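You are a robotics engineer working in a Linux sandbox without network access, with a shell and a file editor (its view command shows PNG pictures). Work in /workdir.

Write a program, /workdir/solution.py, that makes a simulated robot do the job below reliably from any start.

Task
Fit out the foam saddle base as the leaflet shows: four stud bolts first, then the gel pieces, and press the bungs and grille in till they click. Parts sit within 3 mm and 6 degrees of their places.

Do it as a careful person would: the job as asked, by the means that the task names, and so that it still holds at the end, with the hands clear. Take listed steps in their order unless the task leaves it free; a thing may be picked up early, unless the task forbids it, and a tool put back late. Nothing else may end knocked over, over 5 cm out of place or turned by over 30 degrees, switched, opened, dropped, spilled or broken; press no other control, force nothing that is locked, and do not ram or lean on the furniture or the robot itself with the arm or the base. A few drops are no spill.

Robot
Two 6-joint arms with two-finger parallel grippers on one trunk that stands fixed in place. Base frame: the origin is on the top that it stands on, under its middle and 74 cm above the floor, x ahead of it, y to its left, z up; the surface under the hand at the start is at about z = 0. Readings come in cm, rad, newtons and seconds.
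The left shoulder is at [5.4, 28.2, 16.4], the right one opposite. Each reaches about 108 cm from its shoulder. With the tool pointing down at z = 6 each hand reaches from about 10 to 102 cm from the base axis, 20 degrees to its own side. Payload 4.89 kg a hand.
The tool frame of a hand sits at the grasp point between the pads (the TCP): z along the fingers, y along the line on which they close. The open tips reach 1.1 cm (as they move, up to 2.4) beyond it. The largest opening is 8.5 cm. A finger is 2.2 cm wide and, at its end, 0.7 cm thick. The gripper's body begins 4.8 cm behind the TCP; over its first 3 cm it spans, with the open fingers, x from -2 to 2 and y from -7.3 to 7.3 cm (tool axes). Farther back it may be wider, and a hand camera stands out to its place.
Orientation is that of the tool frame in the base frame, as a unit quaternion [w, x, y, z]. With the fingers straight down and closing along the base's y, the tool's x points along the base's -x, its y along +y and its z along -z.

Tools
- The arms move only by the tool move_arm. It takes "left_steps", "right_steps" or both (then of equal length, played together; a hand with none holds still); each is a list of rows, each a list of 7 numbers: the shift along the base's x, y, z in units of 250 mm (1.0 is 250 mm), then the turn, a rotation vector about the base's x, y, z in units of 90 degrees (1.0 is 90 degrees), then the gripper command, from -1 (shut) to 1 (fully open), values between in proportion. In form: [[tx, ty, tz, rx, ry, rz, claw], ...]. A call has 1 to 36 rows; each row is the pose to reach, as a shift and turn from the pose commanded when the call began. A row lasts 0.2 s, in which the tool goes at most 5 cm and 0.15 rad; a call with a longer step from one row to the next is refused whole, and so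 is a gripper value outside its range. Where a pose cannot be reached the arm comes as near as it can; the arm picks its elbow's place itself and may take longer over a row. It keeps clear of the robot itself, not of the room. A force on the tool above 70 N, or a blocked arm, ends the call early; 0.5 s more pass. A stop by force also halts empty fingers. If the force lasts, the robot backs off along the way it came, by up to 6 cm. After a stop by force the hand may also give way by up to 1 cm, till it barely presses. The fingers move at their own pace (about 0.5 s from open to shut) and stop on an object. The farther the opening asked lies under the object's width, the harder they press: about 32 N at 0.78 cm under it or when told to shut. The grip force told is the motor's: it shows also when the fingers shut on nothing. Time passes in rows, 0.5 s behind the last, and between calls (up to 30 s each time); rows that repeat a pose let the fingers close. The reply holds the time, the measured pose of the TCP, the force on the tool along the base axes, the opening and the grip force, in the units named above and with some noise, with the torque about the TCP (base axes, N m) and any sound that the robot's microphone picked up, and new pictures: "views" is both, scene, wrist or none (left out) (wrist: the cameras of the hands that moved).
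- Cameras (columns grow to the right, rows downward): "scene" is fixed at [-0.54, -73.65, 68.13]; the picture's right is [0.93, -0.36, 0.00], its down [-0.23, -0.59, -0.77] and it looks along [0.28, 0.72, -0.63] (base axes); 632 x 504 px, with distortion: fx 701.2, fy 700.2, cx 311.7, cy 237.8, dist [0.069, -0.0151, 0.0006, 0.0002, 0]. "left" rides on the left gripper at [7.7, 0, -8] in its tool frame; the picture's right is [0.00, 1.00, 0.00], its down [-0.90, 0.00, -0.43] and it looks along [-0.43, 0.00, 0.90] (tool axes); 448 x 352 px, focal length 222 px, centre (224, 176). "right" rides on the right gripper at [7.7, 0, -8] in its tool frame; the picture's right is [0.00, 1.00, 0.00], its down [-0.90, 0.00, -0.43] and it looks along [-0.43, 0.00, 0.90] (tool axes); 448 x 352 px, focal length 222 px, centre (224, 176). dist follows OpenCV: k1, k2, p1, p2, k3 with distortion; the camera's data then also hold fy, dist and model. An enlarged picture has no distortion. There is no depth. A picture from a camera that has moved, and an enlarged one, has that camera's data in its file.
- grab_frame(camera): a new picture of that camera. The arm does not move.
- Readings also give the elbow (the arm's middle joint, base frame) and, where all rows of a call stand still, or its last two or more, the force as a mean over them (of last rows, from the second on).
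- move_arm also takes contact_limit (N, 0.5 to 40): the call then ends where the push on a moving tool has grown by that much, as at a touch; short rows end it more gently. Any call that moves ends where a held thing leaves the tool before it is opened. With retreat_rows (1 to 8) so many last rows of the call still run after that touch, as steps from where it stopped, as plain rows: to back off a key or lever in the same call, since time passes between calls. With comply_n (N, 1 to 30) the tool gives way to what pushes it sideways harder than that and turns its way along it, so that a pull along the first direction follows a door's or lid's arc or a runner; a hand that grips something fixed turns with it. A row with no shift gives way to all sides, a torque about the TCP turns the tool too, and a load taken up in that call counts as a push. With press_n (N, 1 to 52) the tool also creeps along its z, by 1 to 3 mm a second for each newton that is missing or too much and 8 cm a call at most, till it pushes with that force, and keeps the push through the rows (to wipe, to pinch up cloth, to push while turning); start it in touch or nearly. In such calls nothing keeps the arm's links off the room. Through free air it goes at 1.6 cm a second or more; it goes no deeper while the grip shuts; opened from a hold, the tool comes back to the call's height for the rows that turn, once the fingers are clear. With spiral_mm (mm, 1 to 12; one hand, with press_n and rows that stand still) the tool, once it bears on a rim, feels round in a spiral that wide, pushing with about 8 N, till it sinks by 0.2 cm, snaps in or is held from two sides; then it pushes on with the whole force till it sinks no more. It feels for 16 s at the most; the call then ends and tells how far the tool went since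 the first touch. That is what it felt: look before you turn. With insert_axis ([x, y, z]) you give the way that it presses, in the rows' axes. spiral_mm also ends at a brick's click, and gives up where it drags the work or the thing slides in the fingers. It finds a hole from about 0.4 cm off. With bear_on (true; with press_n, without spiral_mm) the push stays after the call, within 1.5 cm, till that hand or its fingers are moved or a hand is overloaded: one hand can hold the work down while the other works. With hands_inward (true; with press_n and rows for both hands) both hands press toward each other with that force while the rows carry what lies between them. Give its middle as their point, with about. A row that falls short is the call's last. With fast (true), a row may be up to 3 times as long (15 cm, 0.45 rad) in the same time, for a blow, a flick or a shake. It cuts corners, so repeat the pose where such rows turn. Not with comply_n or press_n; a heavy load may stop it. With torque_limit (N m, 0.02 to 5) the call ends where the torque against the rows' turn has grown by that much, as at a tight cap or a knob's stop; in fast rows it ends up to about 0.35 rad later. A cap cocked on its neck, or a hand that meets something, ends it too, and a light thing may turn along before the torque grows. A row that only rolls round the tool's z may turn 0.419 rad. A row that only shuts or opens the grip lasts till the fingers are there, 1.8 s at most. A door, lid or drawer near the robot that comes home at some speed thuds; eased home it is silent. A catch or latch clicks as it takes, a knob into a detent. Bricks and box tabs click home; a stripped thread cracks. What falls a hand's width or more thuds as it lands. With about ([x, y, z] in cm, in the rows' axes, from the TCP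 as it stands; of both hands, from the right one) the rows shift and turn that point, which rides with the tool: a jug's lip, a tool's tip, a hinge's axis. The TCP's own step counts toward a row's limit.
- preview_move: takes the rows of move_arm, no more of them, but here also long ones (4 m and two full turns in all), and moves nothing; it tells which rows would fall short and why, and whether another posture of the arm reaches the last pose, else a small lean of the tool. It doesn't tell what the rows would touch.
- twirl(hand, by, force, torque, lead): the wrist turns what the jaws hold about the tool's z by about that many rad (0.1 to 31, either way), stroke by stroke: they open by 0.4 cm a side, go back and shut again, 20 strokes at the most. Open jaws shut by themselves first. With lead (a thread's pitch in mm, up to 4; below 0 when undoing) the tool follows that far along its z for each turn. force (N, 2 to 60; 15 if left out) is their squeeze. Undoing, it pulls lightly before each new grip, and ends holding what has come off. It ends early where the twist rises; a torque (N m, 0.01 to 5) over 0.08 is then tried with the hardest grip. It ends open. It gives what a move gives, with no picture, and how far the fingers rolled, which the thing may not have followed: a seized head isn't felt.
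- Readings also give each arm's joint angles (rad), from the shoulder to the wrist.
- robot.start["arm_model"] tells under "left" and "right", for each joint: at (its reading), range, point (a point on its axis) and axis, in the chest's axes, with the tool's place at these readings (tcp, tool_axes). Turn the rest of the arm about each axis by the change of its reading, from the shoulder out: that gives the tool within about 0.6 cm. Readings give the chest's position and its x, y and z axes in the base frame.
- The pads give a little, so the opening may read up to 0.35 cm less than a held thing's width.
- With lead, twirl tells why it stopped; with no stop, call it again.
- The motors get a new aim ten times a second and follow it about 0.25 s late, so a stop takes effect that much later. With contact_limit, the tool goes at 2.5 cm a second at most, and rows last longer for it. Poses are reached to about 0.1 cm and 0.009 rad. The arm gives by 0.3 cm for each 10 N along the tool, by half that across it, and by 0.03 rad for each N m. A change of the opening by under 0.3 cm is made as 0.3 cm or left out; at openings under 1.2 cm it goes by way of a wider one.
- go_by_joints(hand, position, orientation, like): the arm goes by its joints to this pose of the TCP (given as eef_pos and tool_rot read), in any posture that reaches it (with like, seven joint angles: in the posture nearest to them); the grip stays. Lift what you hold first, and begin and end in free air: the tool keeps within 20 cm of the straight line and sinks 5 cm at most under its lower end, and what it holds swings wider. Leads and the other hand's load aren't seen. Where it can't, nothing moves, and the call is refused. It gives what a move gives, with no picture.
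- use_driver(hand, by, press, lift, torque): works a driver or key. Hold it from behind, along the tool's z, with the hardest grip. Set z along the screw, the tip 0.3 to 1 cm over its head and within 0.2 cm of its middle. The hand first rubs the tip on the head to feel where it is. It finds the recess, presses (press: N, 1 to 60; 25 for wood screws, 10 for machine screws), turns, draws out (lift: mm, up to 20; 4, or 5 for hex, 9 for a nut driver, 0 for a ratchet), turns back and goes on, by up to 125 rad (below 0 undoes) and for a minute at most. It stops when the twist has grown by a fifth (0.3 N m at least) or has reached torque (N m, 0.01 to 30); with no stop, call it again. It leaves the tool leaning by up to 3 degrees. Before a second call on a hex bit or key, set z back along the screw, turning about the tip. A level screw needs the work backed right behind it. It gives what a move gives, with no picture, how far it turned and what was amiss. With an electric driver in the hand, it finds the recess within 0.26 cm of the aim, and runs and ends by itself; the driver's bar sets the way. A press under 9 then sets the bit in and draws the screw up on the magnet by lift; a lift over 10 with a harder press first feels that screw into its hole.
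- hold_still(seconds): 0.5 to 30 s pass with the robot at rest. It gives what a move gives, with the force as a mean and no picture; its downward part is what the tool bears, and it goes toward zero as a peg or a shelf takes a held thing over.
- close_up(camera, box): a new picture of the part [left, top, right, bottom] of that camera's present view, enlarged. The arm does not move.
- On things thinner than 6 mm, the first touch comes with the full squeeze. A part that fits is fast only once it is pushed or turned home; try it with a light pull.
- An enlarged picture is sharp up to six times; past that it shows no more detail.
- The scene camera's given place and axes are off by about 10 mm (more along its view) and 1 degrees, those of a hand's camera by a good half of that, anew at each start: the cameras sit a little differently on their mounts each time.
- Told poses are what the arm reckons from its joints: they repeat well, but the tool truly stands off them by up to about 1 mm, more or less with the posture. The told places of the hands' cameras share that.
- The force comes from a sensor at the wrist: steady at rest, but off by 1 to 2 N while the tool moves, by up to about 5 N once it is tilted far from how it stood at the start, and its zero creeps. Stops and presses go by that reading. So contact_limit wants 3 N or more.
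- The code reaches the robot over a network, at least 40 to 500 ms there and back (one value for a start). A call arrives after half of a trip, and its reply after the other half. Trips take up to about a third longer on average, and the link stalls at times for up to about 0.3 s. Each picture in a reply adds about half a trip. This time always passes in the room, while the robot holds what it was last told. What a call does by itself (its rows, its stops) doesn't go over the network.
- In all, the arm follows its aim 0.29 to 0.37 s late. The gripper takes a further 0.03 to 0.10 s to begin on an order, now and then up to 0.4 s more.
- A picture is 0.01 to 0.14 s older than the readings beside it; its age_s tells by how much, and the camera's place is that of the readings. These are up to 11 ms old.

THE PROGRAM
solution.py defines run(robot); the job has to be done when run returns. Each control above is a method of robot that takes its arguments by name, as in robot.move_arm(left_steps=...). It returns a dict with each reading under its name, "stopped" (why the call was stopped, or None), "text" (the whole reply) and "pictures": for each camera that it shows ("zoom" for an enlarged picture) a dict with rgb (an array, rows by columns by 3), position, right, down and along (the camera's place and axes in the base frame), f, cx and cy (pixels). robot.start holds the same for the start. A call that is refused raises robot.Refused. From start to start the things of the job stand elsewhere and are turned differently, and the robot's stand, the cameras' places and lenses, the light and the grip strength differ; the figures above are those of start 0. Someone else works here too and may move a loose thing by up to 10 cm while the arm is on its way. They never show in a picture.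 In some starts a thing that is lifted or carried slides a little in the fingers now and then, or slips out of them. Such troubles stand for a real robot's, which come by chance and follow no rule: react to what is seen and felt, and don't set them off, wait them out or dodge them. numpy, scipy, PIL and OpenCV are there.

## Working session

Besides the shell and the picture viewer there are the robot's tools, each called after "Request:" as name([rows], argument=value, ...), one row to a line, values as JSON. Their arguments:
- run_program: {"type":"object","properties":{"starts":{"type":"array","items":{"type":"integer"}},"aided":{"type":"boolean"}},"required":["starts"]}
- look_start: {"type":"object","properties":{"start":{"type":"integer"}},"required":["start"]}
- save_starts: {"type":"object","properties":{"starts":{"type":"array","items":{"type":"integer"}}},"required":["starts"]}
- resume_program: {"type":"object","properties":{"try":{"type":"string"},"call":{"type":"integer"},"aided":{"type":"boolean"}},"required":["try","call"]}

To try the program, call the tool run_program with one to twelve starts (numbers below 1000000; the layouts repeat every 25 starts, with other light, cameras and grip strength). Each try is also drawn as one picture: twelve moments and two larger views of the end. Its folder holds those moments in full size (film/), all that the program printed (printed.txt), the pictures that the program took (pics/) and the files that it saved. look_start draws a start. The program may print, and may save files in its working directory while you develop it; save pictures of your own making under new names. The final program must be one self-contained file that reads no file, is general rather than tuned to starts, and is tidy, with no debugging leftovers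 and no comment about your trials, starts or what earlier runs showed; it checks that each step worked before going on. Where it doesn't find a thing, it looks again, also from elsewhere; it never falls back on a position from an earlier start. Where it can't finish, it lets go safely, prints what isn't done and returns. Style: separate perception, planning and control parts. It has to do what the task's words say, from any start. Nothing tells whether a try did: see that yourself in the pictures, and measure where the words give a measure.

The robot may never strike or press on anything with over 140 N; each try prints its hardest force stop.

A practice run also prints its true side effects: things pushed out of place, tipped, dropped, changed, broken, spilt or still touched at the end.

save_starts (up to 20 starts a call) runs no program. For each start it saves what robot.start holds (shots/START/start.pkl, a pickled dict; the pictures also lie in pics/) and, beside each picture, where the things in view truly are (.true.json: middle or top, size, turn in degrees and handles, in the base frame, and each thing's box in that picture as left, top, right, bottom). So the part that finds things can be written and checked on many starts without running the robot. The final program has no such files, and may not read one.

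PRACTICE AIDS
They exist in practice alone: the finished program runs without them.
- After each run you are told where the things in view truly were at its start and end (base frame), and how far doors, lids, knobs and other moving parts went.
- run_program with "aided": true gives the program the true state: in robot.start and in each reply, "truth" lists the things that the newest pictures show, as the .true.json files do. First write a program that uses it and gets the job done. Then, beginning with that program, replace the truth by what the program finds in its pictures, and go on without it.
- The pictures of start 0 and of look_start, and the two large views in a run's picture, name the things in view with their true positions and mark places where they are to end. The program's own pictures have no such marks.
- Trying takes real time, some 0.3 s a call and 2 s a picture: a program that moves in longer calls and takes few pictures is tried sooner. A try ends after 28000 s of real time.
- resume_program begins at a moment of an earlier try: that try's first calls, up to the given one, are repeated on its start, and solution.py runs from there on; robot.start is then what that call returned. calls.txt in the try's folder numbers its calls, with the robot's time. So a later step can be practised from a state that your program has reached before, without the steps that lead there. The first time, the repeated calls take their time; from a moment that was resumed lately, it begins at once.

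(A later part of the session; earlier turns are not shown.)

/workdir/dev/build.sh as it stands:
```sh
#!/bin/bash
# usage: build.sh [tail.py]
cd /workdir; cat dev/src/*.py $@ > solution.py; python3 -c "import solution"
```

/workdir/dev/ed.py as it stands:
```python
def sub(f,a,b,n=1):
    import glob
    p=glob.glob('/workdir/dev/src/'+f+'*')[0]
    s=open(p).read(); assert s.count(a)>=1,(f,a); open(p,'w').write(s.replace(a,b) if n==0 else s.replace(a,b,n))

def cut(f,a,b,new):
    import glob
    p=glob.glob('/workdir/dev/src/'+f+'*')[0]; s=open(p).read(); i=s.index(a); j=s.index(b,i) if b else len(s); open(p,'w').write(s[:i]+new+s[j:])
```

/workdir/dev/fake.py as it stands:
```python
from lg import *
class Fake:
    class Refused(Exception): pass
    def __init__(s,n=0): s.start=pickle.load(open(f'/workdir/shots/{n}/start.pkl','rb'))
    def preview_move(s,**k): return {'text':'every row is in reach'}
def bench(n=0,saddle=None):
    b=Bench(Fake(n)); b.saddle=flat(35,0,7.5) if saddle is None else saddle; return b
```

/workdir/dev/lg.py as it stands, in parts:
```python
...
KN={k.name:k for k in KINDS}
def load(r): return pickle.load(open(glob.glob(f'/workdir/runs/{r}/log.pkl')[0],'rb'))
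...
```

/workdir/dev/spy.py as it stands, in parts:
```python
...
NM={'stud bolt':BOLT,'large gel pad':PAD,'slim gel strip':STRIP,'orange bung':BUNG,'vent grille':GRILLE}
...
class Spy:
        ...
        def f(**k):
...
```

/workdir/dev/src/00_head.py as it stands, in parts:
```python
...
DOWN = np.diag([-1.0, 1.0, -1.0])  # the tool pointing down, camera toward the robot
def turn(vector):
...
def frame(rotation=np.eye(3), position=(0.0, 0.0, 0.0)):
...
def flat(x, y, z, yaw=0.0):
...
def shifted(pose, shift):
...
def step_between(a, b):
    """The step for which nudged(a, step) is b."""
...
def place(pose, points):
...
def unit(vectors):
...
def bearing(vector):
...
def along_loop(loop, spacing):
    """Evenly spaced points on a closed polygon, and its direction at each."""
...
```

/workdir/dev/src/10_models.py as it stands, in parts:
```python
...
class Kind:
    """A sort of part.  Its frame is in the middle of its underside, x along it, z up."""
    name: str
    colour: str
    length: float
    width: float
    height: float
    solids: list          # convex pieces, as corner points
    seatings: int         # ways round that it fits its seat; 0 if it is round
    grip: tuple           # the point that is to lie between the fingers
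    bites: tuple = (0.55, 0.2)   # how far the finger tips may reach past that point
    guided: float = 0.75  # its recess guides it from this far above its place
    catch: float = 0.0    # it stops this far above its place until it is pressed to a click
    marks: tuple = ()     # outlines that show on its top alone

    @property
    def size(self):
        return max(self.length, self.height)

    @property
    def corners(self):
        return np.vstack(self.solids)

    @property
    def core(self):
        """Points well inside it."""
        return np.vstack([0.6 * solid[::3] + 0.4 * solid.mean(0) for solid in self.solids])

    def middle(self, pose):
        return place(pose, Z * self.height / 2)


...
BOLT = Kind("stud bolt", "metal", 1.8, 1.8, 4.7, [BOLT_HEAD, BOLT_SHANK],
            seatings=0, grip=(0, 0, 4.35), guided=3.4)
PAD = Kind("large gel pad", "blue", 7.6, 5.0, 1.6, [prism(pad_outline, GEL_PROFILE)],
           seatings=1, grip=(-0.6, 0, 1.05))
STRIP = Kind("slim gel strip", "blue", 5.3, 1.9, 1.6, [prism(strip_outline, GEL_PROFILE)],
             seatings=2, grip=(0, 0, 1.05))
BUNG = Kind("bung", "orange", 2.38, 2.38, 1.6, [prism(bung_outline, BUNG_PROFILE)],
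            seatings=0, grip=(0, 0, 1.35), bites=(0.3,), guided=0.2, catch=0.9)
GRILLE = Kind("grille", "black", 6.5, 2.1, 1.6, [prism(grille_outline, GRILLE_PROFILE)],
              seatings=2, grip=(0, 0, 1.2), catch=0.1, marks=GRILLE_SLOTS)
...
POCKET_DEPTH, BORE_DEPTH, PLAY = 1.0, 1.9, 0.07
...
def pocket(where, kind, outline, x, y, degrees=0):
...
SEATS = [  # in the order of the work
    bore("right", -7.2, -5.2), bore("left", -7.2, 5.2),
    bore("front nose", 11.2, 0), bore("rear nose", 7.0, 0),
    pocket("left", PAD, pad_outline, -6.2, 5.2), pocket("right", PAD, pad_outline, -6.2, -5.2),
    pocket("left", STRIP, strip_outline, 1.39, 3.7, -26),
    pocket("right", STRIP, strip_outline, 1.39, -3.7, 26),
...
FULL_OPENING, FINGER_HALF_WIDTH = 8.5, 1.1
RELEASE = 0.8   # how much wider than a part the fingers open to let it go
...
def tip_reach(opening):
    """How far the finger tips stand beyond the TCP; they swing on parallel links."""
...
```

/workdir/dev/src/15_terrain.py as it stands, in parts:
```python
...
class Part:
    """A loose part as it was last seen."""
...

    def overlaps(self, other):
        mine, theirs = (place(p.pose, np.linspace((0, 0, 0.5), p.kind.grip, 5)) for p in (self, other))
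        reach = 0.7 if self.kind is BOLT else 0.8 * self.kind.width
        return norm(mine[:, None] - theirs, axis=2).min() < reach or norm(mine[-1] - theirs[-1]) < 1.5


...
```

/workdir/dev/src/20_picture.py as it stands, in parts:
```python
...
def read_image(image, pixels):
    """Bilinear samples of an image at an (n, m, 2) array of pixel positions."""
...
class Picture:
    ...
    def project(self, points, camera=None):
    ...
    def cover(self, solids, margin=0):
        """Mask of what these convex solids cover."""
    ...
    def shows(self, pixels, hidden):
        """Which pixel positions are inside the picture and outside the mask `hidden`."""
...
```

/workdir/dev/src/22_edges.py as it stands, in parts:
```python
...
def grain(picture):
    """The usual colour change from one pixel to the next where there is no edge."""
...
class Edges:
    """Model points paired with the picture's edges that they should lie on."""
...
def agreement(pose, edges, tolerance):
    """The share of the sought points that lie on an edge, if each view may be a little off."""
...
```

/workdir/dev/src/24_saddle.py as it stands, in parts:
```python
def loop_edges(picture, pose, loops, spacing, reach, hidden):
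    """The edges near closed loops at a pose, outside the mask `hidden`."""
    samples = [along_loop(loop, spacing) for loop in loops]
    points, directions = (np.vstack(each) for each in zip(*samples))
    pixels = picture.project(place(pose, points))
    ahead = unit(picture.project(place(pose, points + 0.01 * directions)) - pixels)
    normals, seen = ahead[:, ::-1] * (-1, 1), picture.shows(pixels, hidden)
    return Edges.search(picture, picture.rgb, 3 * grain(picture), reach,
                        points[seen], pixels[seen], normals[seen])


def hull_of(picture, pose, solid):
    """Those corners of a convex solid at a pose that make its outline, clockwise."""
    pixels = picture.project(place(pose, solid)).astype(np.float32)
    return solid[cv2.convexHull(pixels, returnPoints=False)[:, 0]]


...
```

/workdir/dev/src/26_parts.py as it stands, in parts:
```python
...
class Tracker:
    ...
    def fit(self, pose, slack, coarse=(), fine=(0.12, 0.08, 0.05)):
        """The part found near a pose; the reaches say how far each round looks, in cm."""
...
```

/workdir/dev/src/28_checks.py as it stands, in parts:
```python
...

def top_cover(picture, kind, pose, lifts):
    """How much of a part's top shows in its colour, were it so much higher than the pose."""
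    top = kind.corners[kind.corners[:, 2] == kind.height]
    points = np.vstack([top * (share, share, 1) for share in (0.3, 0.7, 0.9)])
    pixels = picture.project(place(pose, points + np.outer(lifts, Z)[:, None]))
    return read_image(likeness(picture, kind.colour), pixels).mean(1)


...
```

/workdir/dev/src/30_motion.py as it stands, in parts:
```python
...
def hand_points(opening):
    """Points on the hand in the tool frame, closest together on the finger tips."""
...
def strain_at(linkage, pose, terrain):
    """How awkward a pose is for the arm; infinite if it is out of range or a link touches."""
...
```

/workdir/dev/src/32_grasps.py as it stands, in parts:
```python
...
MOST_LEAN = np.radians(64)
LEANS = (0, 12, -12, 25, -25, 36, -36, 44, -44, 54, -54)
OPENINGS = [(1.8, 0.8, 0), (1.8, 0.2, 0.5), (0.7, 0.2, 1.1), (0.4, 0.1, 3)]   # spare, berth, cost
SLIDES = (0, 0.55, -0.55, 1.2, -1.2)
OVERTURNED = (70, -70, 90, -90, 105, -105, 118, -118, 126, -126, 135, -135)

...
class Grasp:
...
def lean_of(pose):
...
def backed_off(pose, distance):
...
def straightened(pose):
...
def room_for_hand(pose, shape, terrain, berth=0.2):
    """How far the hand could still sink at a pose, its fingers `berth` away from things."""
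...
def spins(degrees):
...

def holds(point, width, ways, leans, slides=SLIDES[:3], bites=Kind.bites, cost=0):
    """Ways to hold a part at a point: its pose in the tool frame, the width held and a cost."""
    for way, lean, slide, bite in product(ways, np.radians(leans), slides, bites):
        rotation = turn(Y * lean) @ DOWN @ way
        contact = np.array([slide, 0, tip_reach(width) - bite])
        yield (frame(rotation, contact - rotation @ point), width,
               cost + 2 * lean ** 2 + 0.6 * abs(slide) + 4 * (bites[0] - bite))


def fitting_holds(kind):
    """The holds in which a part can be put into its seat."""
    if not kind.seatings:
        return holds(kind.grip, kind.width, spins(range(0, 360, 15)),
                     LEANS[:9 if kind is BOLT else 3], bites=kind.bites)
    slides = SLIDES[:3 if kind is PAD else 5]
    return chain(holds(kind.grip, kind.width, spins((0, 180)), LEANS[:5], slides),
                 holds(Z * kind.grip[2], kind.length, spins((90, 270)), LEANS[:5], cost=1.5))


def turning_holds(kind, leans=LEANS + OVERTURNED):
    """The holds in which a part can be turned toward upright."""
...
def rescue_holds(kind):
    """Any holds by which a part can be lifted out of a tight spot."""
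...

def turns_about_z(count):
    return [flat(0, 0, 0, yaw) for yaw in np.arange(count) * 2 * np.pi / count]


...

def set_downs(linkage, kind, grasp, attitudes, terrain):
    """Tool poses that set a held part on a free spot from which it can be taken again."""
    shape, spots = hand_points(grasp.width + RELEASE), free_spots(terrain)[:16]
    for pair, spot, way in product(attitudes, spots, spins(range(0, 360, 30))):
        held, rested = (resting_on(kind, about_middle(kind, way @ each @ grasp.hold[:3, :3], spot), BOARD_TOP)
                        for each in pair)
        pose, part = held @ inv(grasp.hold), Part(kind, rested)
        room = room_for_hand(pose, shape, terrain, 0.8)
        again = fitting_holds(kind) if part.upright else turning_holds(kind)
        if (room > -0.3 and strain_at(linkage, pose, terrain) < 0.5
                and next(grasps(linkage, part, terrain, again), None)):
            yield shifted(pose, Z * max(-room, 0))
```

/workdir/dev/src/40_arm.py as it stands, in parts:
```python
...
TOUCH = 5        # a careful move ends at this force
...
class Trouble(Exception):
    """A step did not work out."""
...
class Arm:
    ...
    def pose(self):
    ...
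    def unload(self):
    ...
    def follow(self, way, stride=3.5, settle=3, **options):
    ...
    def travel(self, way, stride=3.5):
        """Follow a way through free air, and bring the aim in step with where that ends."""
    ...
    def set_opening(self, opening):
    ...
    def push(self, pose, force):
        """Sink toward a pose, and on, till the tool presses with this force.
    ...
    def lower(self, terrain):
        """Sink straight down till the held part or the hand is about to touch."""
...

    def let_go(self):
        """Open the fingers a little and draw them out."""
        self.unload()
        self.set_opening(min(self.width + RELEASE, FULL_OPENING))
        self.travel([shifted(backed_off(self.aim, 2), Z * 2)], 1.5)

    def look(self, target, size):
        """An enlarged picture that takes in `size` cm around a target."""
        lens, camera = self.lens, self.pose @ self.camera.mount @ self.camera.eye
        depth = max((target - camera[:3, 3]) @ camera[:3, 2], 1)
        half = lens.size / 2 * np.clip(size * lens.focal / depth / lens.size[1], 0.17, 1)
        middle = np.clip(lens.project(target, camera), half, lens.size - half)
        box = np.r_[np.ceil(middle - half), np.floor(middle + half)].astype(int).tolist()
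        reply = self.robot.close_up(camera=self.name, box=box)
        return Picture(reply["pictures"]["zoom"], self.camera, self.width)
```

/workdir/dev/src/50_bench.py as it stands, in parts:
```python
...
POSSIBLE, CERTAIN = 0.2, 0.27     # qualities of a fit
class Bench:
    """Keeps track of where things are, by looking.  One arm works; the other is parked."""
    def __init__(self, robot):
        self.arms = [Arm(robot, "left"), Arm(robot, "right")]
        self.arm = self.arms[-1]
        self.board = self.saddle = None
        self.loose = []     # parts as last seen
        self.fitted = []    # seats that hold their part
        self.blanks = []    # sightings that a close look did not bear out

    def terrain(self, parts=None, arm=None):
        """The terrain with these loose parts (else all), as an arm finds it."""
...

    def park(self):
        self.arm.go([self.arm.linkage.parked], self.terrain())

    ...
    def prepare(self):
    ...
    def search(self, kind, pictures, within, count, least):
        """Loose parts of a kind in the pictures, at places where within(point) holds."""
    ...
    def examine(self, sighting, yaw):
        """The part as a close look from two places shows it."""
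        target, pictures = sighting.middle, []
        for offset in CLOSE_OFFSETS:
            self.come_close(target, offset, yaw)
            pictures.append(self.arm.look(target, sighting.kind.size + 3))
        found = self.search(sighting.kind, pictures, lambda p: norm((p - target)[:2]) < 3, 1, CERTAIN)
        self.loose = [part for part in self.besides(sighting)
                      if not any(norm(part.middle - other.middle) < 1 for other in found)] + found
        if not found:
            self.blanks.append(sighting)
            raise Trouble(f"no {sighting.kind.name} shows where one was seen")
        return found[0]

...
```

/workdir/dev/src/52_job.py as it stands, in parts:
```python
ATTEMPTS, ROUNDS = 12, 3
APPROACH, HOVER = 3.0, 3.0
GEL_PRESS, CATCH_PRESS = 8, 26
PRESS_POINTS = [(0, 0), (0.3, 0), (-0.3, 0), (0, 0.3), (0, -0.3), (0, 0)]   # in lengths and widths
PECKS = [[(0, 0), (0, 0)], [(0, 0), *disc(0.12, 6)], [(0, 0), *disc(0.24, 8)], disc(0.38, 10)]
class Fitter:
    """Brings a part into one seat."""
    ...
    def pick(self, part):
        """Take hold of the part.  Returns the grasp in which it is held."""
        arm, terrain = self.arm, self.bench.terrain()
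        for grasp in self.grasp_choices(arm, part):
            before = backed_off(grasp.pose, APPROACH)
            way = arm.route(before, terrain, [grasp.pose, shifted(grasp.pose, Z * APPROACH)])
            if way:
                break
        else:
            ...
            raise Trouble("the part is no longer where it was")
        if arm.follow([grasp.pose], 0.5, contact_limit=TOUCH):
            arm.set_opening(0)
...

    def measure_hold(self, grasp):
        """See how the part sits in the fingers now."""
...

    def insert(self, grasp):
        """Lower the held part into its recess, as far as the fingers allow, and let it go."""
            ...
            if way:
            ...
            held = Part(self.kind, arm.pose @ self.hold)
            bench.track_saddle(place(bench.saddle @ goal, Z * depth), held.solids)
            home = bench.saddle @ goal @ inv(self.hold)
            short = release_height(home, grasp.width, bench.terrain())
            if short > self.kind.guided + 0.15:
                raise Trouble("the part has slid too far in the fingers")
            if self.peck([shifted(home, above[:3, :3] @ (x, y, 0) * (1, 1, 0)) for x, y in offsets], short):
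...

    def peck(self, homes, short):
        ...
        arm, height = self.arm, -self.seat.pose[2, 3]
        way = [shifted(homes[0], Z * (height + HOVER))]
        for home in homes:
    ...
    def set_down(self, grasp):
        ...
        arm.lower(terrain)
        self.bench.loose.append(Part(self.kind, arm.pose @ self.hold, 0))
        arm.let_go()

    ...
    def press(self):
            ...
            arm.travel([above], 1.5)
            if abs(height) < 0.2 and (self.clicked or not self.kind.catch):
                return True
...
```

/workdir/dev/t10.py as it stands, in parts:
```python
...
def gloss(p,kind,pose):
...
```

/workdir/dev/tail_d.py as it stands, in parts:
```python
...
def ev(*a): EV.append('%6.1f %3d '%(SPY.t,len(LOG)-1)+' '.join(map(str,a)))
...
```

```bash
cd /workdir
cd dev && python3 - <<'E'
from ed import sub,cut
sub('10','''    bites: tuple = (0.55, 0.2)   # how far the finger tips may reach past that point
''','')
sub('10','seatings=0, grip=(0, 0, 1.35), bites=(0.3,), guided=0.2, catch=0.9)','seatings=0, grip=(0, 0, 1.05), catch=0.9)')
sub('10','''    def overlaps(self, other):''','''    @property
    def overturned(self):
        return replace(self, pose=self.pose @ frame(turn(X * np.pi), Z * self.kind.height))

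    def facing(self, way):
        """The same outline in space, with that face as its top which looks this way."""
        return self if self.pose[:3, 2] @ way > 0 else self.overturned

    def overlaps(self, other):''')
sub('32','SLIDES = (0, 0.55, -0.55, 1.2, -1.2)\n','''SLIDES = (0, 0.55, -0.55, 1.2, -1.2)   # of the gripped point, off the middle of the fingers
BITES = (0.55, 0.2)    # how far the finger tips reach past the gripped point
''')
sub('32','bites=Kind.bites','bites=BITES')
sub('32','''        return holds(kind.grip, kind.width, spins(range(0, 360, 15)),
                     LEANS[:9 if kind is BOLT else 3], bites=kind.bites)''','''        leans = LEANS[:9 if kind is BOLT else 5]
        return holds(kind.grip, kind.width, spins(range(0, 360, 15)), leans)''')
sub('32','''def turns_about_z(count):''','''def top_grasp(kind, pose, attitude):
    """The grasp of an upright part by just so much of it as stands out of its pocket."""
    tool = frame(attitude, place(pose, Z * (POCKET_DEPTH + 0.05 + tip_reach(kind.width))))
    return Grasp(tool, inv(tool) @ pose, kind.width + RELEASE, kind.width, 0)


def turns_about_z(count):''')
sub('28','''def top_cover(''','''def gloss(picture, part):
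    """How unevenly the top of a gel piece shines."""
    corners = part.kind.corners
    rim, _ = along_loop(corners[corners[:, 2] == part.kind.height], 0.15)
    points = np.vstack([rim * (share, share, 1) for share in np.linspace(0.2, 1, 9)])
    red, _, blue = read_image(picture.rgb, picture.project(place(part.pose, points))[None])[0].T
    whiteness = red / (blue + 1)
    return np.std(whiteness - points @ np.linalg.lstsq(points, whiteness, rcond=None)[0])


def chamfer(pictures, part):
    """How clearly the sharp rim of a part's underside shows within its outline."""
    corners, edges = part.kind.corners, []
    for picture in pictures:
        inside = cv2.erode(picture.cover(part.solids).astype(np.uint8), np.ones((11, 11))) > 0
        detail = picture.rgb - cv2.GaussianBlur(picture.rgb, (0, 0), 2)
        samples = loop_samples(picture, part.pose, [corners[corners[:, 2] == 0]], 0.1,
                               picture.fingers | ~inside)
        edges.append(Edges.search(picture, detail, 2.5 * grain(picture), 3, *samples))
    return agreement(part.pose, edges, 1.0)


def tell_faces(pictures, part, expected_up):
    """Settle which face of a gel piece or a bung is its top, since their outlines don't tell.

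    A gel piece has a domed, glossy top and a flat underside; a bung is chamfered below.
    """
    if part.kind in (BOLT, GRILLE):
        return part
    if abs(part.pose[2, 2]) < 0.5:
        return part.facing(expected_up)
    if part.kind is BUNG:
        return part.facing(-Z if chamfer(pictures, part.facing(-Z)) > 0.3 else Z)
    return part.facing(Z if max(gloss(p, part.facing(Z)) for p in pictures) > 0.012 else -Z)


def top_cover(''')
cut('22','def loop_edges(','def hull_of','''def loop_samples(picture, pose, loops, spacing, hidden):
    """Points on closed loops at a pose, their pixels and normals, outside the mask `hidden`."""
    samples = [along_loop(loop, spacing) for loop in loops]
    points, directions = (np.vstack(each) for each in zip(*samples))
    pixels = picture.project(place(pose, points))
    ahead = unit(picture.project(place(pose, points + 0.01 * directions)) - pixels)
    normals, seen = ahead[:, ::-1] * (-1, 1), picture.shows(pixels, hidden)
    return points[seen], pixels[seen], normals[seen]


def loop_edges(picture, pose, loops, spacing, reach, hidden):
    """The edges that the picture shows near such loops."""
    return Edges.search(picture, picture.rgb, 3 * grain(picture), reach,
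                        *loop_samples(picture, pose, loops, spacing, hidden))


''')
sub('50','''        self.blanks = []    # sightings that a close look did not bear out
''','''        self.blanks = []    # sightings that a close look did not bear out
        self.laid_up = Z    # where the top faced of the part that was last set down
''')
sub('50','''1, CERTAIN)
''','''1, CERTAIN)
        found = [tell_faces(pictures, part, self.laid_up) for part in found]
''')
cut('52','        if arm.follow([grasp.pose], 0.5, contact_limit=TOUCH):','    def measure_hold','''        grasp = self.take(grasp)
        self.bench.loose.remove(part)
        return grasp

    def take(self, grasp):
        """Close in on a grasp and shut the fingers.  Returns the grasp as it came out."""
        arm = self.arm
        if arm.follow([grasp.pose], 0.5, contact_limit=TOUCH):
            arm.set_opening(0)
        if abs(arm.width - grasp.width) > 0.3:
            arm.set_opening(grasp.opening)
            arm.travel([backed_off(grasp.pose, APPROACH)], 1)
            raise Trouble("the fingers did not close on the part")
        self.hold = shifted(grasp.hold, step_between(arm.pose, grasp.pose)[:3] * (1, 0, 1))
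        arm.load = place(self.hold, self.kind.corners)
        return replace(grasp, hold=self.hold)

    def shorten_grip(self, goal):
        """Stand the held part on the saddle behind its seat, and take it again by its top."""
        arm, kind = self.arm, self.kind
        stand = self.bench.saddle @ shifted(goal, (-kind.length, 0, POCKET_DEPTH))
        arm.travel([shifted(stand @ inv(self.hold), Z)], 1)
        arm.lower(self.bench.terrain())
        arm.release()
        grasp = self.take(top_grasp(kind, stand, straightened(arm.aim)[:3, :3]))
        arm.travel([shifted(arm.aim, Z * HOP)], 1)
        self.measure_hold(grasp)
        return grasp

''')
sub('52','APPROACH, HOVER = 3.0, 3.0\n','APPROACH, HOVER, HOP = 3.0, 3.0, 0.4\nHOME = 0.2      # a part this near to the floor of its pocket is right in\n')
sub('52','''held.solids)
            home =''','''held.solids)
            if self.kind.caught_at_mouth and offsets is PECKS[0]:
                grasp = self.shorten_grip(goal)
                above = shifted(bench.saddle @ goal @ inv(grasp.hold), Z * (depth + HOVER))
            home =''')
cut('52','        way = [shifted(homes[0], Z * (height + HOVER))]','    def set_down','''        way = [shifted(homes[0], Z * (arm.aim[2, 3] - homes[0][2, 3]))]
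        for home in homes:
            arm.travel(way + [shifted(home, Z * (height + HOP))], 1)
            if self.kind.caught_at_mouth:
                if arm.push(home, CATCH_PRESS) < HOME and not self.clicked:
                    raise Trouble("the part goes in without a click")
                entered = self.clicked
            else:
                free = arm.follow([shifted(home, Z * short)], 0.2, contact_limit=TOUCH)
                height = arm.pose[2, 3] - home[2, 3]
                entered = free or height < self.kind.guided
            if entered:
                return True
            way = [shifted(home, Z * (height + HOP))]
        return False

''')
sub('52','abs(height) < 0.2 and','abs(height) < HOME and')
sub('52','''        self.bench.loose.append(Part(self.kind, arm.pose @ self.hold, 0))
''','''        self.bench.note_laid(Part(self.kind, arm.pose @ self.hold, 0))
''')
sub('50','''    def park(self):''','''    def note_laid(self, part):
        self.loose.append(part)
        self.laid_up = part.pose[:3, 2]

    def park(self):''')
sub('10','''    @property
    def corners(self):''','''    @property
    def caught_at_mouth(self):
        return self.catch > self.guided

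    @property
    def corners(self):''')
cut('40','    def let_go(self):','    def look(','''    def release(self):
        self.unload()
        self.set_opening(min(self.width + RELEASE, FULL_OPENING))

    def let_go(self):
        """Open the fingers a little and draw them out."""
        self.release()
        self.travel([shifted(backed_off(self.aim, 2), Z * 2)], 1.5)

''')
E
cd .. && dev/build.sh && cd dev && cat > /tmp/c.py <<'E'
from fake import *
L=load('021_start119'); b=bench(19); 
for i in (152,90):
    l=L[i]; b.saddle=b.board=l['saddle']; k=KN[l['kind']]; part=Part(k,l['found'][0][0]); print(inv(b.board)@part.pose)
    T=b.terrain([])
    for name,H in (('fit',fitting_holds(k)),('turn',turning_holds(k)),('rescue',rescue_holds(k))):
        up=0 if k.seatings else bearing(part.pose[2]); R=[]
        for hold,w,c in H:
            p=part.pose@flat(0,0,0,up)@inv(hold)
            if lean_of(p)<MOST_LEAN: R.append((round(room_for_hand(p,hand_points(w+.7),T),2),round(np.degrees(lean_of(p))),w,round(strain_at(b.arm.linkage,p,T),2),p[:3,2].round(2).tolist()))
        print(name,len(R),sorted(R)[::-1][:4])
E
python3 /tmp/c.py 2>&1 | sed 's/np.float64//g' || true; PYTHONPATH=/workdir/dev python3 /tmp/c.py | sed 's/np.float64//g'
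```

```text
python3.13: can't open file '/tmp/c.py': [Errno 2] No such file or directoryTraceback (most recent call last):
  File "<stdin>", line 5, in <module>
  File "/workdir/dev/ed.py", line 4, in sub
    s=open(p).read(); assert s.count(a)>=1,(f,a); open(p,'w').write(s.replace(a,b) if n==0 else s.replace(a,b,n))
                             ^^^^^^^^^^^^^
AssertionError: ('10', '    def overlaps(self, other):')
Traceback (most recent call last):
  File "<string>", line 1, in <module>
    import solution
  File "/workdir/solution.py", line 1209, in <module>
    def holds(point, width, ways, leans, slides=SLIDES[:3], bites=Kind.bites, cost=0):
                                                                  ^^^^^^^^^^
AttributeError: type object 'Kind' has no attribute 'bites'
python3.13: can't open file '/tmp/c.py': [Errno 2] No such file or directory
```

```bash
cd /workdir/dev && grep -n "bites\|catch=0.9" src/10* ; grep -c "def overturned\|def tell_faces\|def shorten_grip" src/15* src/28* src/52*; cat > /tmp/e1.py <<'E'
from ed import sub,cut
sub('15','''    def overlaps(self, other):''','''    def facing(self, way):
        """The same outline in space, with that face as its top which looks this way."""
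        if self.pose[:3, 2] @ way > 0:
            return self
        return replace(self, pose=self.pose @ frame(turn(X * np.pi), Z * self.kind.height))

    def overlaps(self, other):''')
sub('32','SLIDES = (0, 0.55, -0.55, 1.2, -1.2)\n','''SLIDES = (0, 0.55, -0.55, 1.2, -1.2)   # of the gripped point, off the middle of the fingers
BITES = (0.55, 0.2)    # how far the finger tips reach past the gripped point
''')
sub('32','bites=Kind.bites','bites=BITES')
sub('32','''        return holds(kind.grip, kind.width, spins(range(0, 360, 15)),
                     LEANS[:9 if kind is BOLT else 3], bites=kind.bites)''','''        leans = LEANS[:9 if kind is BOLT else 5]
        return holds(kind.grip, kind.width, spins(range(0, 360, 15)), leans)''')
sub('32','''def turns_about_z(count):''','''def top_grasp(kind, pose, attitude):
    """The grasp of an upright part by just so much of it as stands out of its pocket."""
    tool = frame(attitude, place(pose, Z * (POCKET_DEPTH + 0.05 + tip_reach(kind.width))))
    return Grasp(tool, inv(tool) @ pose, kind.width + RELEASE, kind.width, 0)


def turns_about_z(count):''')
sub('28','''def top_cover(''','''def gloss(picture, part):
    """How unevenly the top of a gel piece shines."""
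    corners = part.kind.corners
    rim, _ = along_loop(corners[corners[:, 2] == part.kind.height], 0.15)
    points = np.vstack([rim * (share, share, 1) for share in np.linspace(0.2, 1, 9)])
    red, _, blue = read_image(picture.rgb, picture.project(place(part.pose, points))[None])[0].T
    whiteness = red / (blue + 1)
    return np.std(whiteness - points @ np.linalg.lstsq(points, whiteness, rcond=None)[0])


def chamfer(pictures, part):
    """How clearly the sharp rim of a part's underside shows within its outline."""
    corners, edges = part.kind.corners, []
    for picture in pictures:
        inside = cv2.erode(picture.cover(part.solids).astype(np.uint8), np.ones((11, 11))) > 0
        detail = picture.rgb - cv2.GaussianBlur(picture.rgb, (0, 0), 2)
        samples = loop_samples(picture, part.pose, [corners[corners[:, 2] == 0]], 0.1,
                               picture.fingers | ~inside)
        edges.append(Edges.search(picture, detail, 2.5 * grain(picture), 3, *samples))
    return agreement(part.pose, edges, 1.0)


def tell_faces(pictures, part, expected_up):
    """Settle which face of a gel piece or a bung is its top, since their outlines don't tell.

    A gel piece has a domed, glossy top and a flat underside; a bung is chamfered below.
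    """
    if part.kind in (BOLT, GRILLE):
        return part
    if abs(part.pose[2, 2]) < 0.5:
        return part.facing(expected_up)
    if part.kind is BUNG:
        return part.facing(-Z if chamfer(pictures, part.facing(-Z)) > 0.3 else Z)
    return part.facing(Z if max(gloss(p, part.facing(Z)) for p in pictures) > 0.012 else -Z)


def top_cover(''')
cut('22','def loop_edges(',None if 'def hull_of' not in open('/workdir/dev/src/22_edges.py').read() else 'def hull_of','''def loop_samples(picture, pose, loops, spacing, hidden):
    """Points on closed loops at a pose, their pixels and normals, outside the mask `hidden`."""
    samples = [along_loop(loop, spacing) for loop in loops]
    points, directions = (np.vstack(each) for each in zip(*samples))
    pixels = picture.project(place(pose, points))
    ahead = unit(picture.project(place(pose, points + 0.01 * directions)) - pixels)
    normals, seen = ahead[:, ::-1] * (-1, 1), picture.shows(pixels, hidden)
    return points[seen], pixels[seen], normals[seen]


def loop_edges(picture, pose, loops, spacing, reach, hidden):
    """The edges that the picture shows near such loops."""
    return Edges.search(picture, picture.rgb, 3 * grain(picture), reach,
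                        *loop_samples(picture, pose, loops, spacing, hidden))


''')
E
grep -n "def loop_edges\|def hull_of\|def top_cover\|def turns_about_z\|def let_go" src/*
```

```text
74:            seatings=0, grip=(0, 0, 1.05), catch=0.9)
src/15_terrain.py:0
src/28_checks.py:0
src/52_job.py:0
src/24_saddle.py:1:def loop_edges(picture, pose, loops, spacing, reach, hidden):
src/24_saddle.py:12:def hull_of(picture, pose, solid):
src/28_checks.py:35:def top_cover(picture, kind, pose, lifts):
src/32_grasps.py:102:def turns_about_z(count):
src/40_arm.py:138:    def let_go(self):
```

```bash
cd /workdir/dev && cp -r src /tmp/src_bak1 && sed -i "s/^cut('22','def loop_edges(',.* else 'def hull_of',/cut('24','def loop_edges(','def hull_of',/" /tmp/e1.py && cat >> /tmp/e1.py <<'E'
sub('50','''        self.blanks = []    # sightings that a close look did not bear out
''','''        self.blanks = []    # sightings that a close look did not bear out
        self.laid_up = Z    # where the top faced of the part that was last set down
''')
sub('50','''1, CERTAIN)
''','''1, CERTAIN)
        found = [tell_faces(pictures, part, self.laid_up) for part in found]
''')
cut('52','        if arm.follow([grasp.pose], 0.5, contact_limit=TOUCH):','    def measure_hold','''        grasp = self.take(grasp)
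        self.bench.loose.remove(part)
        return grasp

    def take(self, grasp):
        """Close in on a grasp and shut the fingers.  Returns the grasp as it came out."""
        arm = self.arm
        if arm.follow([grasp.pose], 0.5, contact_limit=TOUCH):
            arm.set_opening(0)
        if abs(arm.width - grasp.width) > 0.3:
            arm.set_opening(grasp.opening)
            arm.travel([backed_off(grasp.pose, APPROACH)], 1)
            raise Trouble("the fingers did not close on the part")
        self.hold = shifted(grasp.hold, step_between(arm.pose, grasp.pose)[:3] * (1, 0, 1))
        arm.load = place(self.hold, self.kind.corners)
        return replace(grasp, hold=self.hold)

    def shorten_grip(self, goal):
        """Stand the held part on the saddle behind its seat, and take it again by its top."""
        arm, kind = self.arm, self.kind
        stand = self.bench.saddle @ shifted(goal, (-kind.length, 0, POCKET_DEPTH))
        arm.travel([shifted(stand @ inv(self.hold), Z)], 1)
        arm.lower(self.bench.terrain())
        arm.release()
        grasp = self.take(top_grasp(kind, stand, straightened(arm.aim)[:3, :3]))
        arm.travel([shifted(arm.aim, Z * HOP)], 1)
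        self.measure_hold(grasp)
        return grasp

''')
sub('52','APPROACH, HOVER = 3.0, 3.0\n','APPROACH, HOVER, HOP = 3.0, 3.0, 0.4\nHOME = 0.2      # a part this near to the floor of its pocket is right in\n')
sub('52','''held.solids)
            home =''','''held.solids)
            if self.kind.caught_at_mouth and offsets is PECKS[0]:
                grasp = self.shorten_grip(goal)
                above = shifted(bench.saddle @ goal @ inv(grasp.hold), Z * (depth + HOVER))
            home =''')
cut('52','        way = [shifted(homes[0], Z * (height + HOVER))]','    def set_down','''        way = [shifted(homes[0], Z * (arm.aim[2, 3] - homes[0][2, 3]))]
        for home in homes:
            arm.travel(way + [shifted(home, Z * (height + HOP))], 1)
            if self.kind.caught_at_mouth:
                if arm.push(home, CATCH_PRESS) < HOME and not self.clicked:
                    raise Trouble("the part goes in without a click")
                entered = self.clicked
            else:
                free = arm.follow([shifted(home, Z * short)], 0.2, contact_limit=TOUCH)
                height = arm.pose[2, 3] - home[2, 3]
                entered = free or height < self.kind.guided
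            if entered:
                return True
            way = [shifted(home, Z * (height + HOP))]
        return False

''')
sub('52','abs(height) < 0.2 and','abs(height) < HOME and')
sub('52','''        self.bench.loose.append(Part(self.kind, arm.pose @ self.hold, 0))
''','''        self.bench.note_laid(Part(self.kind, arm.pose @ self.hold, 0))
''')
sub('50','''    def park(self):''','''    def note_laid(self, part):
        self.loose.append(part)
        self.laid_up = part.pose[:3, 2]

    def park(self):''')
sub('10','''    @property
    def corners(self):''','''    @property
    def caught_at_mouth(self):
        return self.catch > self.guided

    @property
    def corners(self):''')
cut('40','    def let_go(self):','    def look(','''    def release(self):
        self.unload()
        self.set_opening(min(self.width + RELEASE, FULL_OPENING))

    def let_go(self):
        """Open the fingers a little and draw them out."""
        self.release()
        self.travel([shifted(backed_off(self.aim, 2), Z * 2)], 1.5)

''')
E
PYTHONPATH=. python3 /tmp/e1.py && ./build.sh && cat > /tmp/c.py <<'E'
from fake import *
L=load('021_start119'); b=bench(19); 
for i in (152,90):
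    l=L[i]; b.saddle=b.board=l['saddle']; k=KN[l['kind']]; part=Part(k,l['found'][0][0]); print(inv(b.board)@part.pose)
    T=b.terrain([])
    for name,H in (('fit',fitting_holds(k)),('turn',turning_holds(k)),('rescue',rescue_holds(k))):
        up=0 if k.seatings else bearing(part.pose[2]); R=[]
        for hold,w,c in H:
            p=part.pose@flat(0,0,0,up)@inv(hold)
            if lean_of(p)<MOST_LEAN: R.append((round(room_for_hand(p,hand_points(w+.7),T),2),round(np.degrees(lean_of(p))),w,round(strain_at(b.arm.linkage,p,T),2),p[:3,2].round(2).tolist()))
        print(name,len(R),sorted(R)[::-1][:4])
E
PYTHONPATH=/workdir/dev python3 /tmp/c.py | sed 's/np.float64//g'; python3 t8.py 021_start119 151 152 90 89 142 143
```

```text
Traceback (most recent call last):
  File "/tmp/c.py", line 1, in <module>
    from fake import *
  File "/workdir/dev/fake.py", line 1, in <module>
    from lg import *
  File "/workdir/dev/lg.py", line 2, in <module>
    from solution import *
  File "/workdir/solution.py", line 11, in <module>
    import cv2
ModuleNotFoundError: No module named 'cv2'
```

View /tmp/a.png

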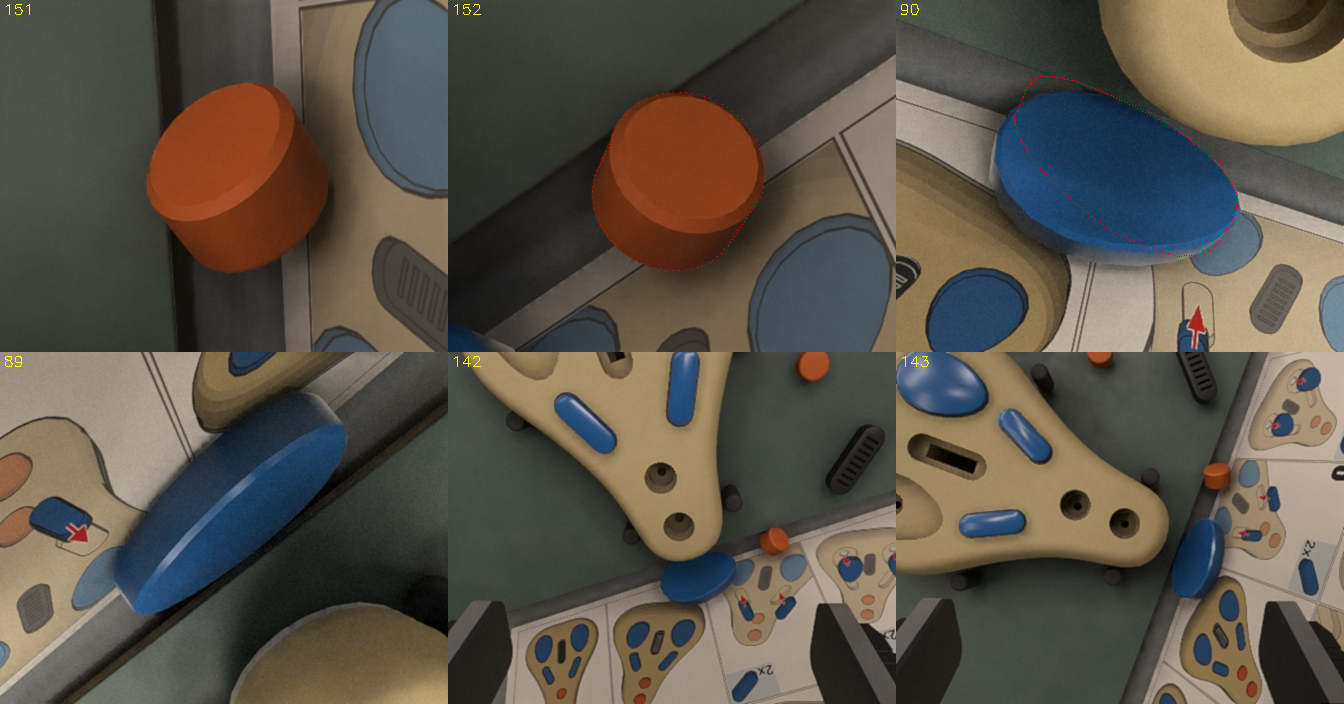

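```bash
cd /workdir/dev && grep -c "def facing\|def tell_faces\|def shorten_grip\|def release(" src/15* src/28* src/52* src/40*; ./build.sh; cp /tmp/c.py c1.py; python3 c1.py | sed 's/np.float64//g'
```

```text
src/15_terrain.py:1
src/28_checks.py:1
src/52_job.py:1
src/40_arm.py:1
[[-0.478 -0.745 -0.465 18.13 ]
 [ 0.274 -0.63   0.727  6.55 ]
 [-0.835  0.22   0.505 -6.058]
 [ 0.     0.     0.     1.   ]]
fit 480 [((-1.19), 44, 2.38, (0.51), [0.59, -0.37, -0.72]), ((-1.19), 44, 2.38, (0.0), [0.59, -0.37, -0.72]), ((-1.48), 52, 2.38, (0.77), [0.54, -0.57, -0.62]), ((-1.48), 52, 2.38, (0.0), [0.54, -0.57, -0.62])]
turn 564 [((-1.71), 49, 2.38, (0.52), [0.73, -0.19, -0.66]), ((-1.91), 50, 2.38, (0.71), [0.67, -0.37, -0.64]), ((-1.91), 50, 2.38, (0.0), [0.67, -0.37, -0.64]), ((-1.94), 49, 2.38, inf, [0.73, -0.19, -0.66])]
rescue 260 [((-2.42), 48, 2.38, (0.24), [0.4, -0.62, -0.67]), ((-2.46), 48, 2.38, (0.24), [0.4, -0.62, -0.67]), ((-2.48), 48, 2.38, (0.24), [0.4, -0.62, -0.67]), ((-2.53), 48, 2.38, (0.24), [0.4, -0.62, -0.67])]
[[-0.092  0.039 -0.995 18.959]
 [-0.907 -0.416  0.068 -0.669]
 [-0.411  0.909  0.074 -5.95 ]
 [ 0.     0.     0.     1.   ]]
fit 12 [((-7.45), 63, 7.6, inf, [0.89, 0.12, -0.45]), ((-7.61), 63, 7.6, inf, [0.89, 0.12, -0.45]), ((-7.89), 63, 7.6, inf, [0.89, 0.12, -0.45]), ((-8.05), 63, 7.6, inf, [0.89, 0.12, -0.45])]
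turn 120 [((-2.38), 25, 7.6, (0.0), [-0.04, 0.42, -0.91]), ((-2.6), 25, 7.6, (0.0), [-0.04, 0.42, -0.91]), ((-3.22), 28, 7.6, (0.0), [0.3, 0.37, -0.88]), ((-3.3), 25, 7.6, (0.0), [-0.04, 0.42, -0.91])]
rescue 210 [((-2.3), 35, 7.6, (0.51), [0.46, 0.33, -0.82]), ((-2.79), 35, 7.6, (0.51), [0.46, 0.33, -0.82]), ((-3.0), 35, 7.6, (0.5), [0.46, 0.33, -0.82]), ((-3.09), 35, 7.6, (0.52), [0.46, 0.33, -0.82])]
```

```bash
cd /workdir/dev && cat > /tmp/e2.py <<'E'
import sys; sys.path.insert(0,'/workdir/dev')
from ed import sub,cut
sub('10','LEAFLET_TOP = 18.0,','LEAFLET_TOP = 18.4,')
cut('32','def rescue_holds(kind):','        if lean_of(pose) < MOST_LEAN','''def squared(part):
    """The part's pose; a round one is spun so that its x points uphill."""
    return part.pose @ flat(0, 0, 0, 0 if part.kind.seatings else bearing(part.pose[2]))


def pinches(part):
    """Any holds by which a part can be lifted out of a tight spot, even if it shifts in them."""
    axes = squared(part)[:3, :3]
    heading = turn(Z * bearing(min(axes.T, key=lambda axis: abs(axis[2]))))
    for solid, spin, roll, pitch in product(part.kind.solids, spins(range(0, 360, 15)),
                                            np.radians((0, 25, -25)), np.radians(LEANS[:7])):
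        rotation = (heading @ spin @ turn(X * roll) @ turn(Y * pitch) @ DOWN).T @ axes
        width, (x, y, z) = round(np.ptp(solid @ rotation[1]), 1), abs(rotation[1])
        skew = np.arccos(min(max(x, y, z, 0 if part.kind.seatings else np.hypot(x, y)), 1))
        for slide, bite in product((0, 0.5, -0.5, 0.8, -0.8), (0.4, 0.15, -0.35)):
            contact = np.array([slide, 0, tip_reach(width) - bite])
            if bite > -0.2 * width:
                yield (frame(rotation, contact - rotation @ solid.mean(0)), width,
                       5 * skew + abs(slide) + 4 * (0.4 - bite))


def grasps(linkage, part, terrain, options):
    """The grasps of a part for which the hand has room, best first."""
    ranked, rest = [], squared(part)
    for hold, width, cost in options:
        pose = rest @ inv(hold)
''')
sub('30','lru_cache(maxsize=64)','lru_cache(maxsize=256)')
sub('32','''    fitting: bool = True    # else it serves only to set the part down anew
''','''    fitting: bool = True    # else it serves only to set the part down anew
    give: float = 0.3       # how much farther than expected the fingers may shut
''')
sub('52','''rescue_holds(kind)), 20):
            yield replace(grasp, cost=20, fitting=False)''','''pinches(part)), 30):
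            yield replace(grasp, cost=20, fitting=False, give=grasp.width - 0.4)''')
sub('52','if abs(arm.width - grasp.width) > 0.3:','if not -grasp.give < arm.width - grasp.width < 0.3:')
E
python3 /tmp/e2.py && ./build.sh && python3 t6.py 021_start119:43 021_start119:48 021_start119:85 021_start119:90 021_start119:95 021_start119:100 | sed 's/array//g'; cat > c1.py <<'E'
from fake import *
b=bench(19); 
for r,i in (('021_start119',152),('021_start119',198),('021_start105',43),('021_start120',110),('021_start119',220)):
    l=load(r)[i]; b.saddle=b.board=l['saddle']; k=KN[l['kind']]; part=Part(k,l['found'][0][0]); t=time.time()
    for a in b.arms:
        G=list(islice(grasps(a.linkage,part,b.terrain([],a),pinches(part)),30))
        print(r,i,a.name,len(G),[(round(g.cost,1),g.width,round(g.opening,1),round(np.degrees(lean_of(g.pose)))) for g in G[:2]],'%.1fs'%(time.time()-t))
E
python3 c1.py | sed 's/np.float64//g'
```

```text
021_start119:43 1.2s ([53.5, -0.5, 2.4], 121) [(([53.46, -0.38,  2.35]), 121, 0.74)]
021_start119:48 1.1s ([53.5, -0.5, 2.4], 121) [(([53.56, -0.42,  2.26]), 16, 0.42)]
021_start119:85 3.0s ([53.5, -0.5, 2.4], 121) [(([53.49, -0.39,  2.36]), 122, 0.69)]
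021_start119:90 0.6s ([53.5, -0.5, 2.4], 121) [(([53.44, -0.59,  2.36]), 57, 0.36)]
021_start119:95 0.6s ([53.5, -0.5, 2.4], 121) [(([53.37, -0.53,  2.46]), 59, 0.55)]
021_start119:100 1.1s ([53.5, -0.5, 2.4], 121) [(([53.59, -0.5 ,  2.21]), 16, 0.43)]
021_start119 152 left 30 [((4.6), (2.6), (4.4), 0), ((4.9), (2.6), (4.4), 0)] 1.0s
021_start119 152 right 30 [((4.6), (2.6), (4.4), 0), ((4.9), (2.6), (4.4), 0)] 2.0s
021_start119 198 left 30 [((4.7), (2.6), (4.4), 0), ((5.0), (2.6), (4.4), 0)] 1.0s
021_start119 198 right 30 [((4.7), (2.6), (4.4), 0), ((5.0), (2.6), (4.4), 0)] 2.0s
021_start105 43 left 30 [((3.1), (5.0), (6.8), 12), ((3.3), (5.2), (5.9), 12)] 1.1s
021_start105 43 right 30 [((4.5), (5.0), (6.8), 36), ((4.6), (5.0), (5.4), 36)] 2.1s
021_start120 110 left 30 [((0.8), (1.6), (3.4), 12), ((1.1), (1.6), (3.4), 12)] 1.0s
021_start120 110 right 30 [((0.2), (1.6), (3.4), 25), ((0.4), (1.6), (3.4), 36)] 2.1s
021_start119 220 left 30 [((0.1), (2.1), (3.9), 0), ((0.1), (2.1), (3.9), 12)] 1.1s
021_start119 220 right 30 [((0.0), (2.1), (3.9), 0), ((0.0), (2.1), (3.9), 12)] 2.2s
```

```bash
cd /workdir && cat > dev/tail_f.py <<'E'
_tell=tell_faces; FORCE={PAD:1,STRIP:1}
def tell_faces(pictures,part,up):
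    k=part.kind; r=_tell(pictures,part,up)
    T=min([t for t in SPY.truth or [] if NM.get(t['name']) is k],key=lambda t:norm(part.middle-t['centre']),default=None)
    if k is BUNG: ev('  chamfer %.2f'%chamfer(pictures,part.facing(-Z)))
    elif k in FORCE: ev('  gloss',*['%.3f'%gloss(p,part.facing(Z)) for p in pictures])
    if FORCE.get(k) and T:
        if T['tilt']>150: FORCE[k]=0
        elif T['tilt']<30: return part.facing(-Z)
    return r
_ex=Bench.examine; MORE=set()
def examine(b,s,yaw):
    p=_ex(b,s,yaw)
    if FORCE.get(p.kind)==0 and p.kind not in MORE:
        MORE.add(p.kind)
        for d in (1.5,-1.5): p=_ex(b,p,yaw+d)
    return p
Bench.examine=examine
_ch=Fitter.choices
def choices(f):
    C=_ch(f); at=f.arm.parted_at
    return sorted(C,key=lambda c:norm(c[0].middle-at)>8) if f.setbacks else C
Fitter.choices=choices
def _run(robot):
    b=Bench(robot); b.prepare()
    for i in (4,6,8,9):
        try: Fitter(b,SEATS[i]).fit()
        except Trouble as e: print('FAILED',e)
E
dev/build.sh dev/spy.py dev/tail_d.py dev/tail_f.py
```

```text
(no output)
```

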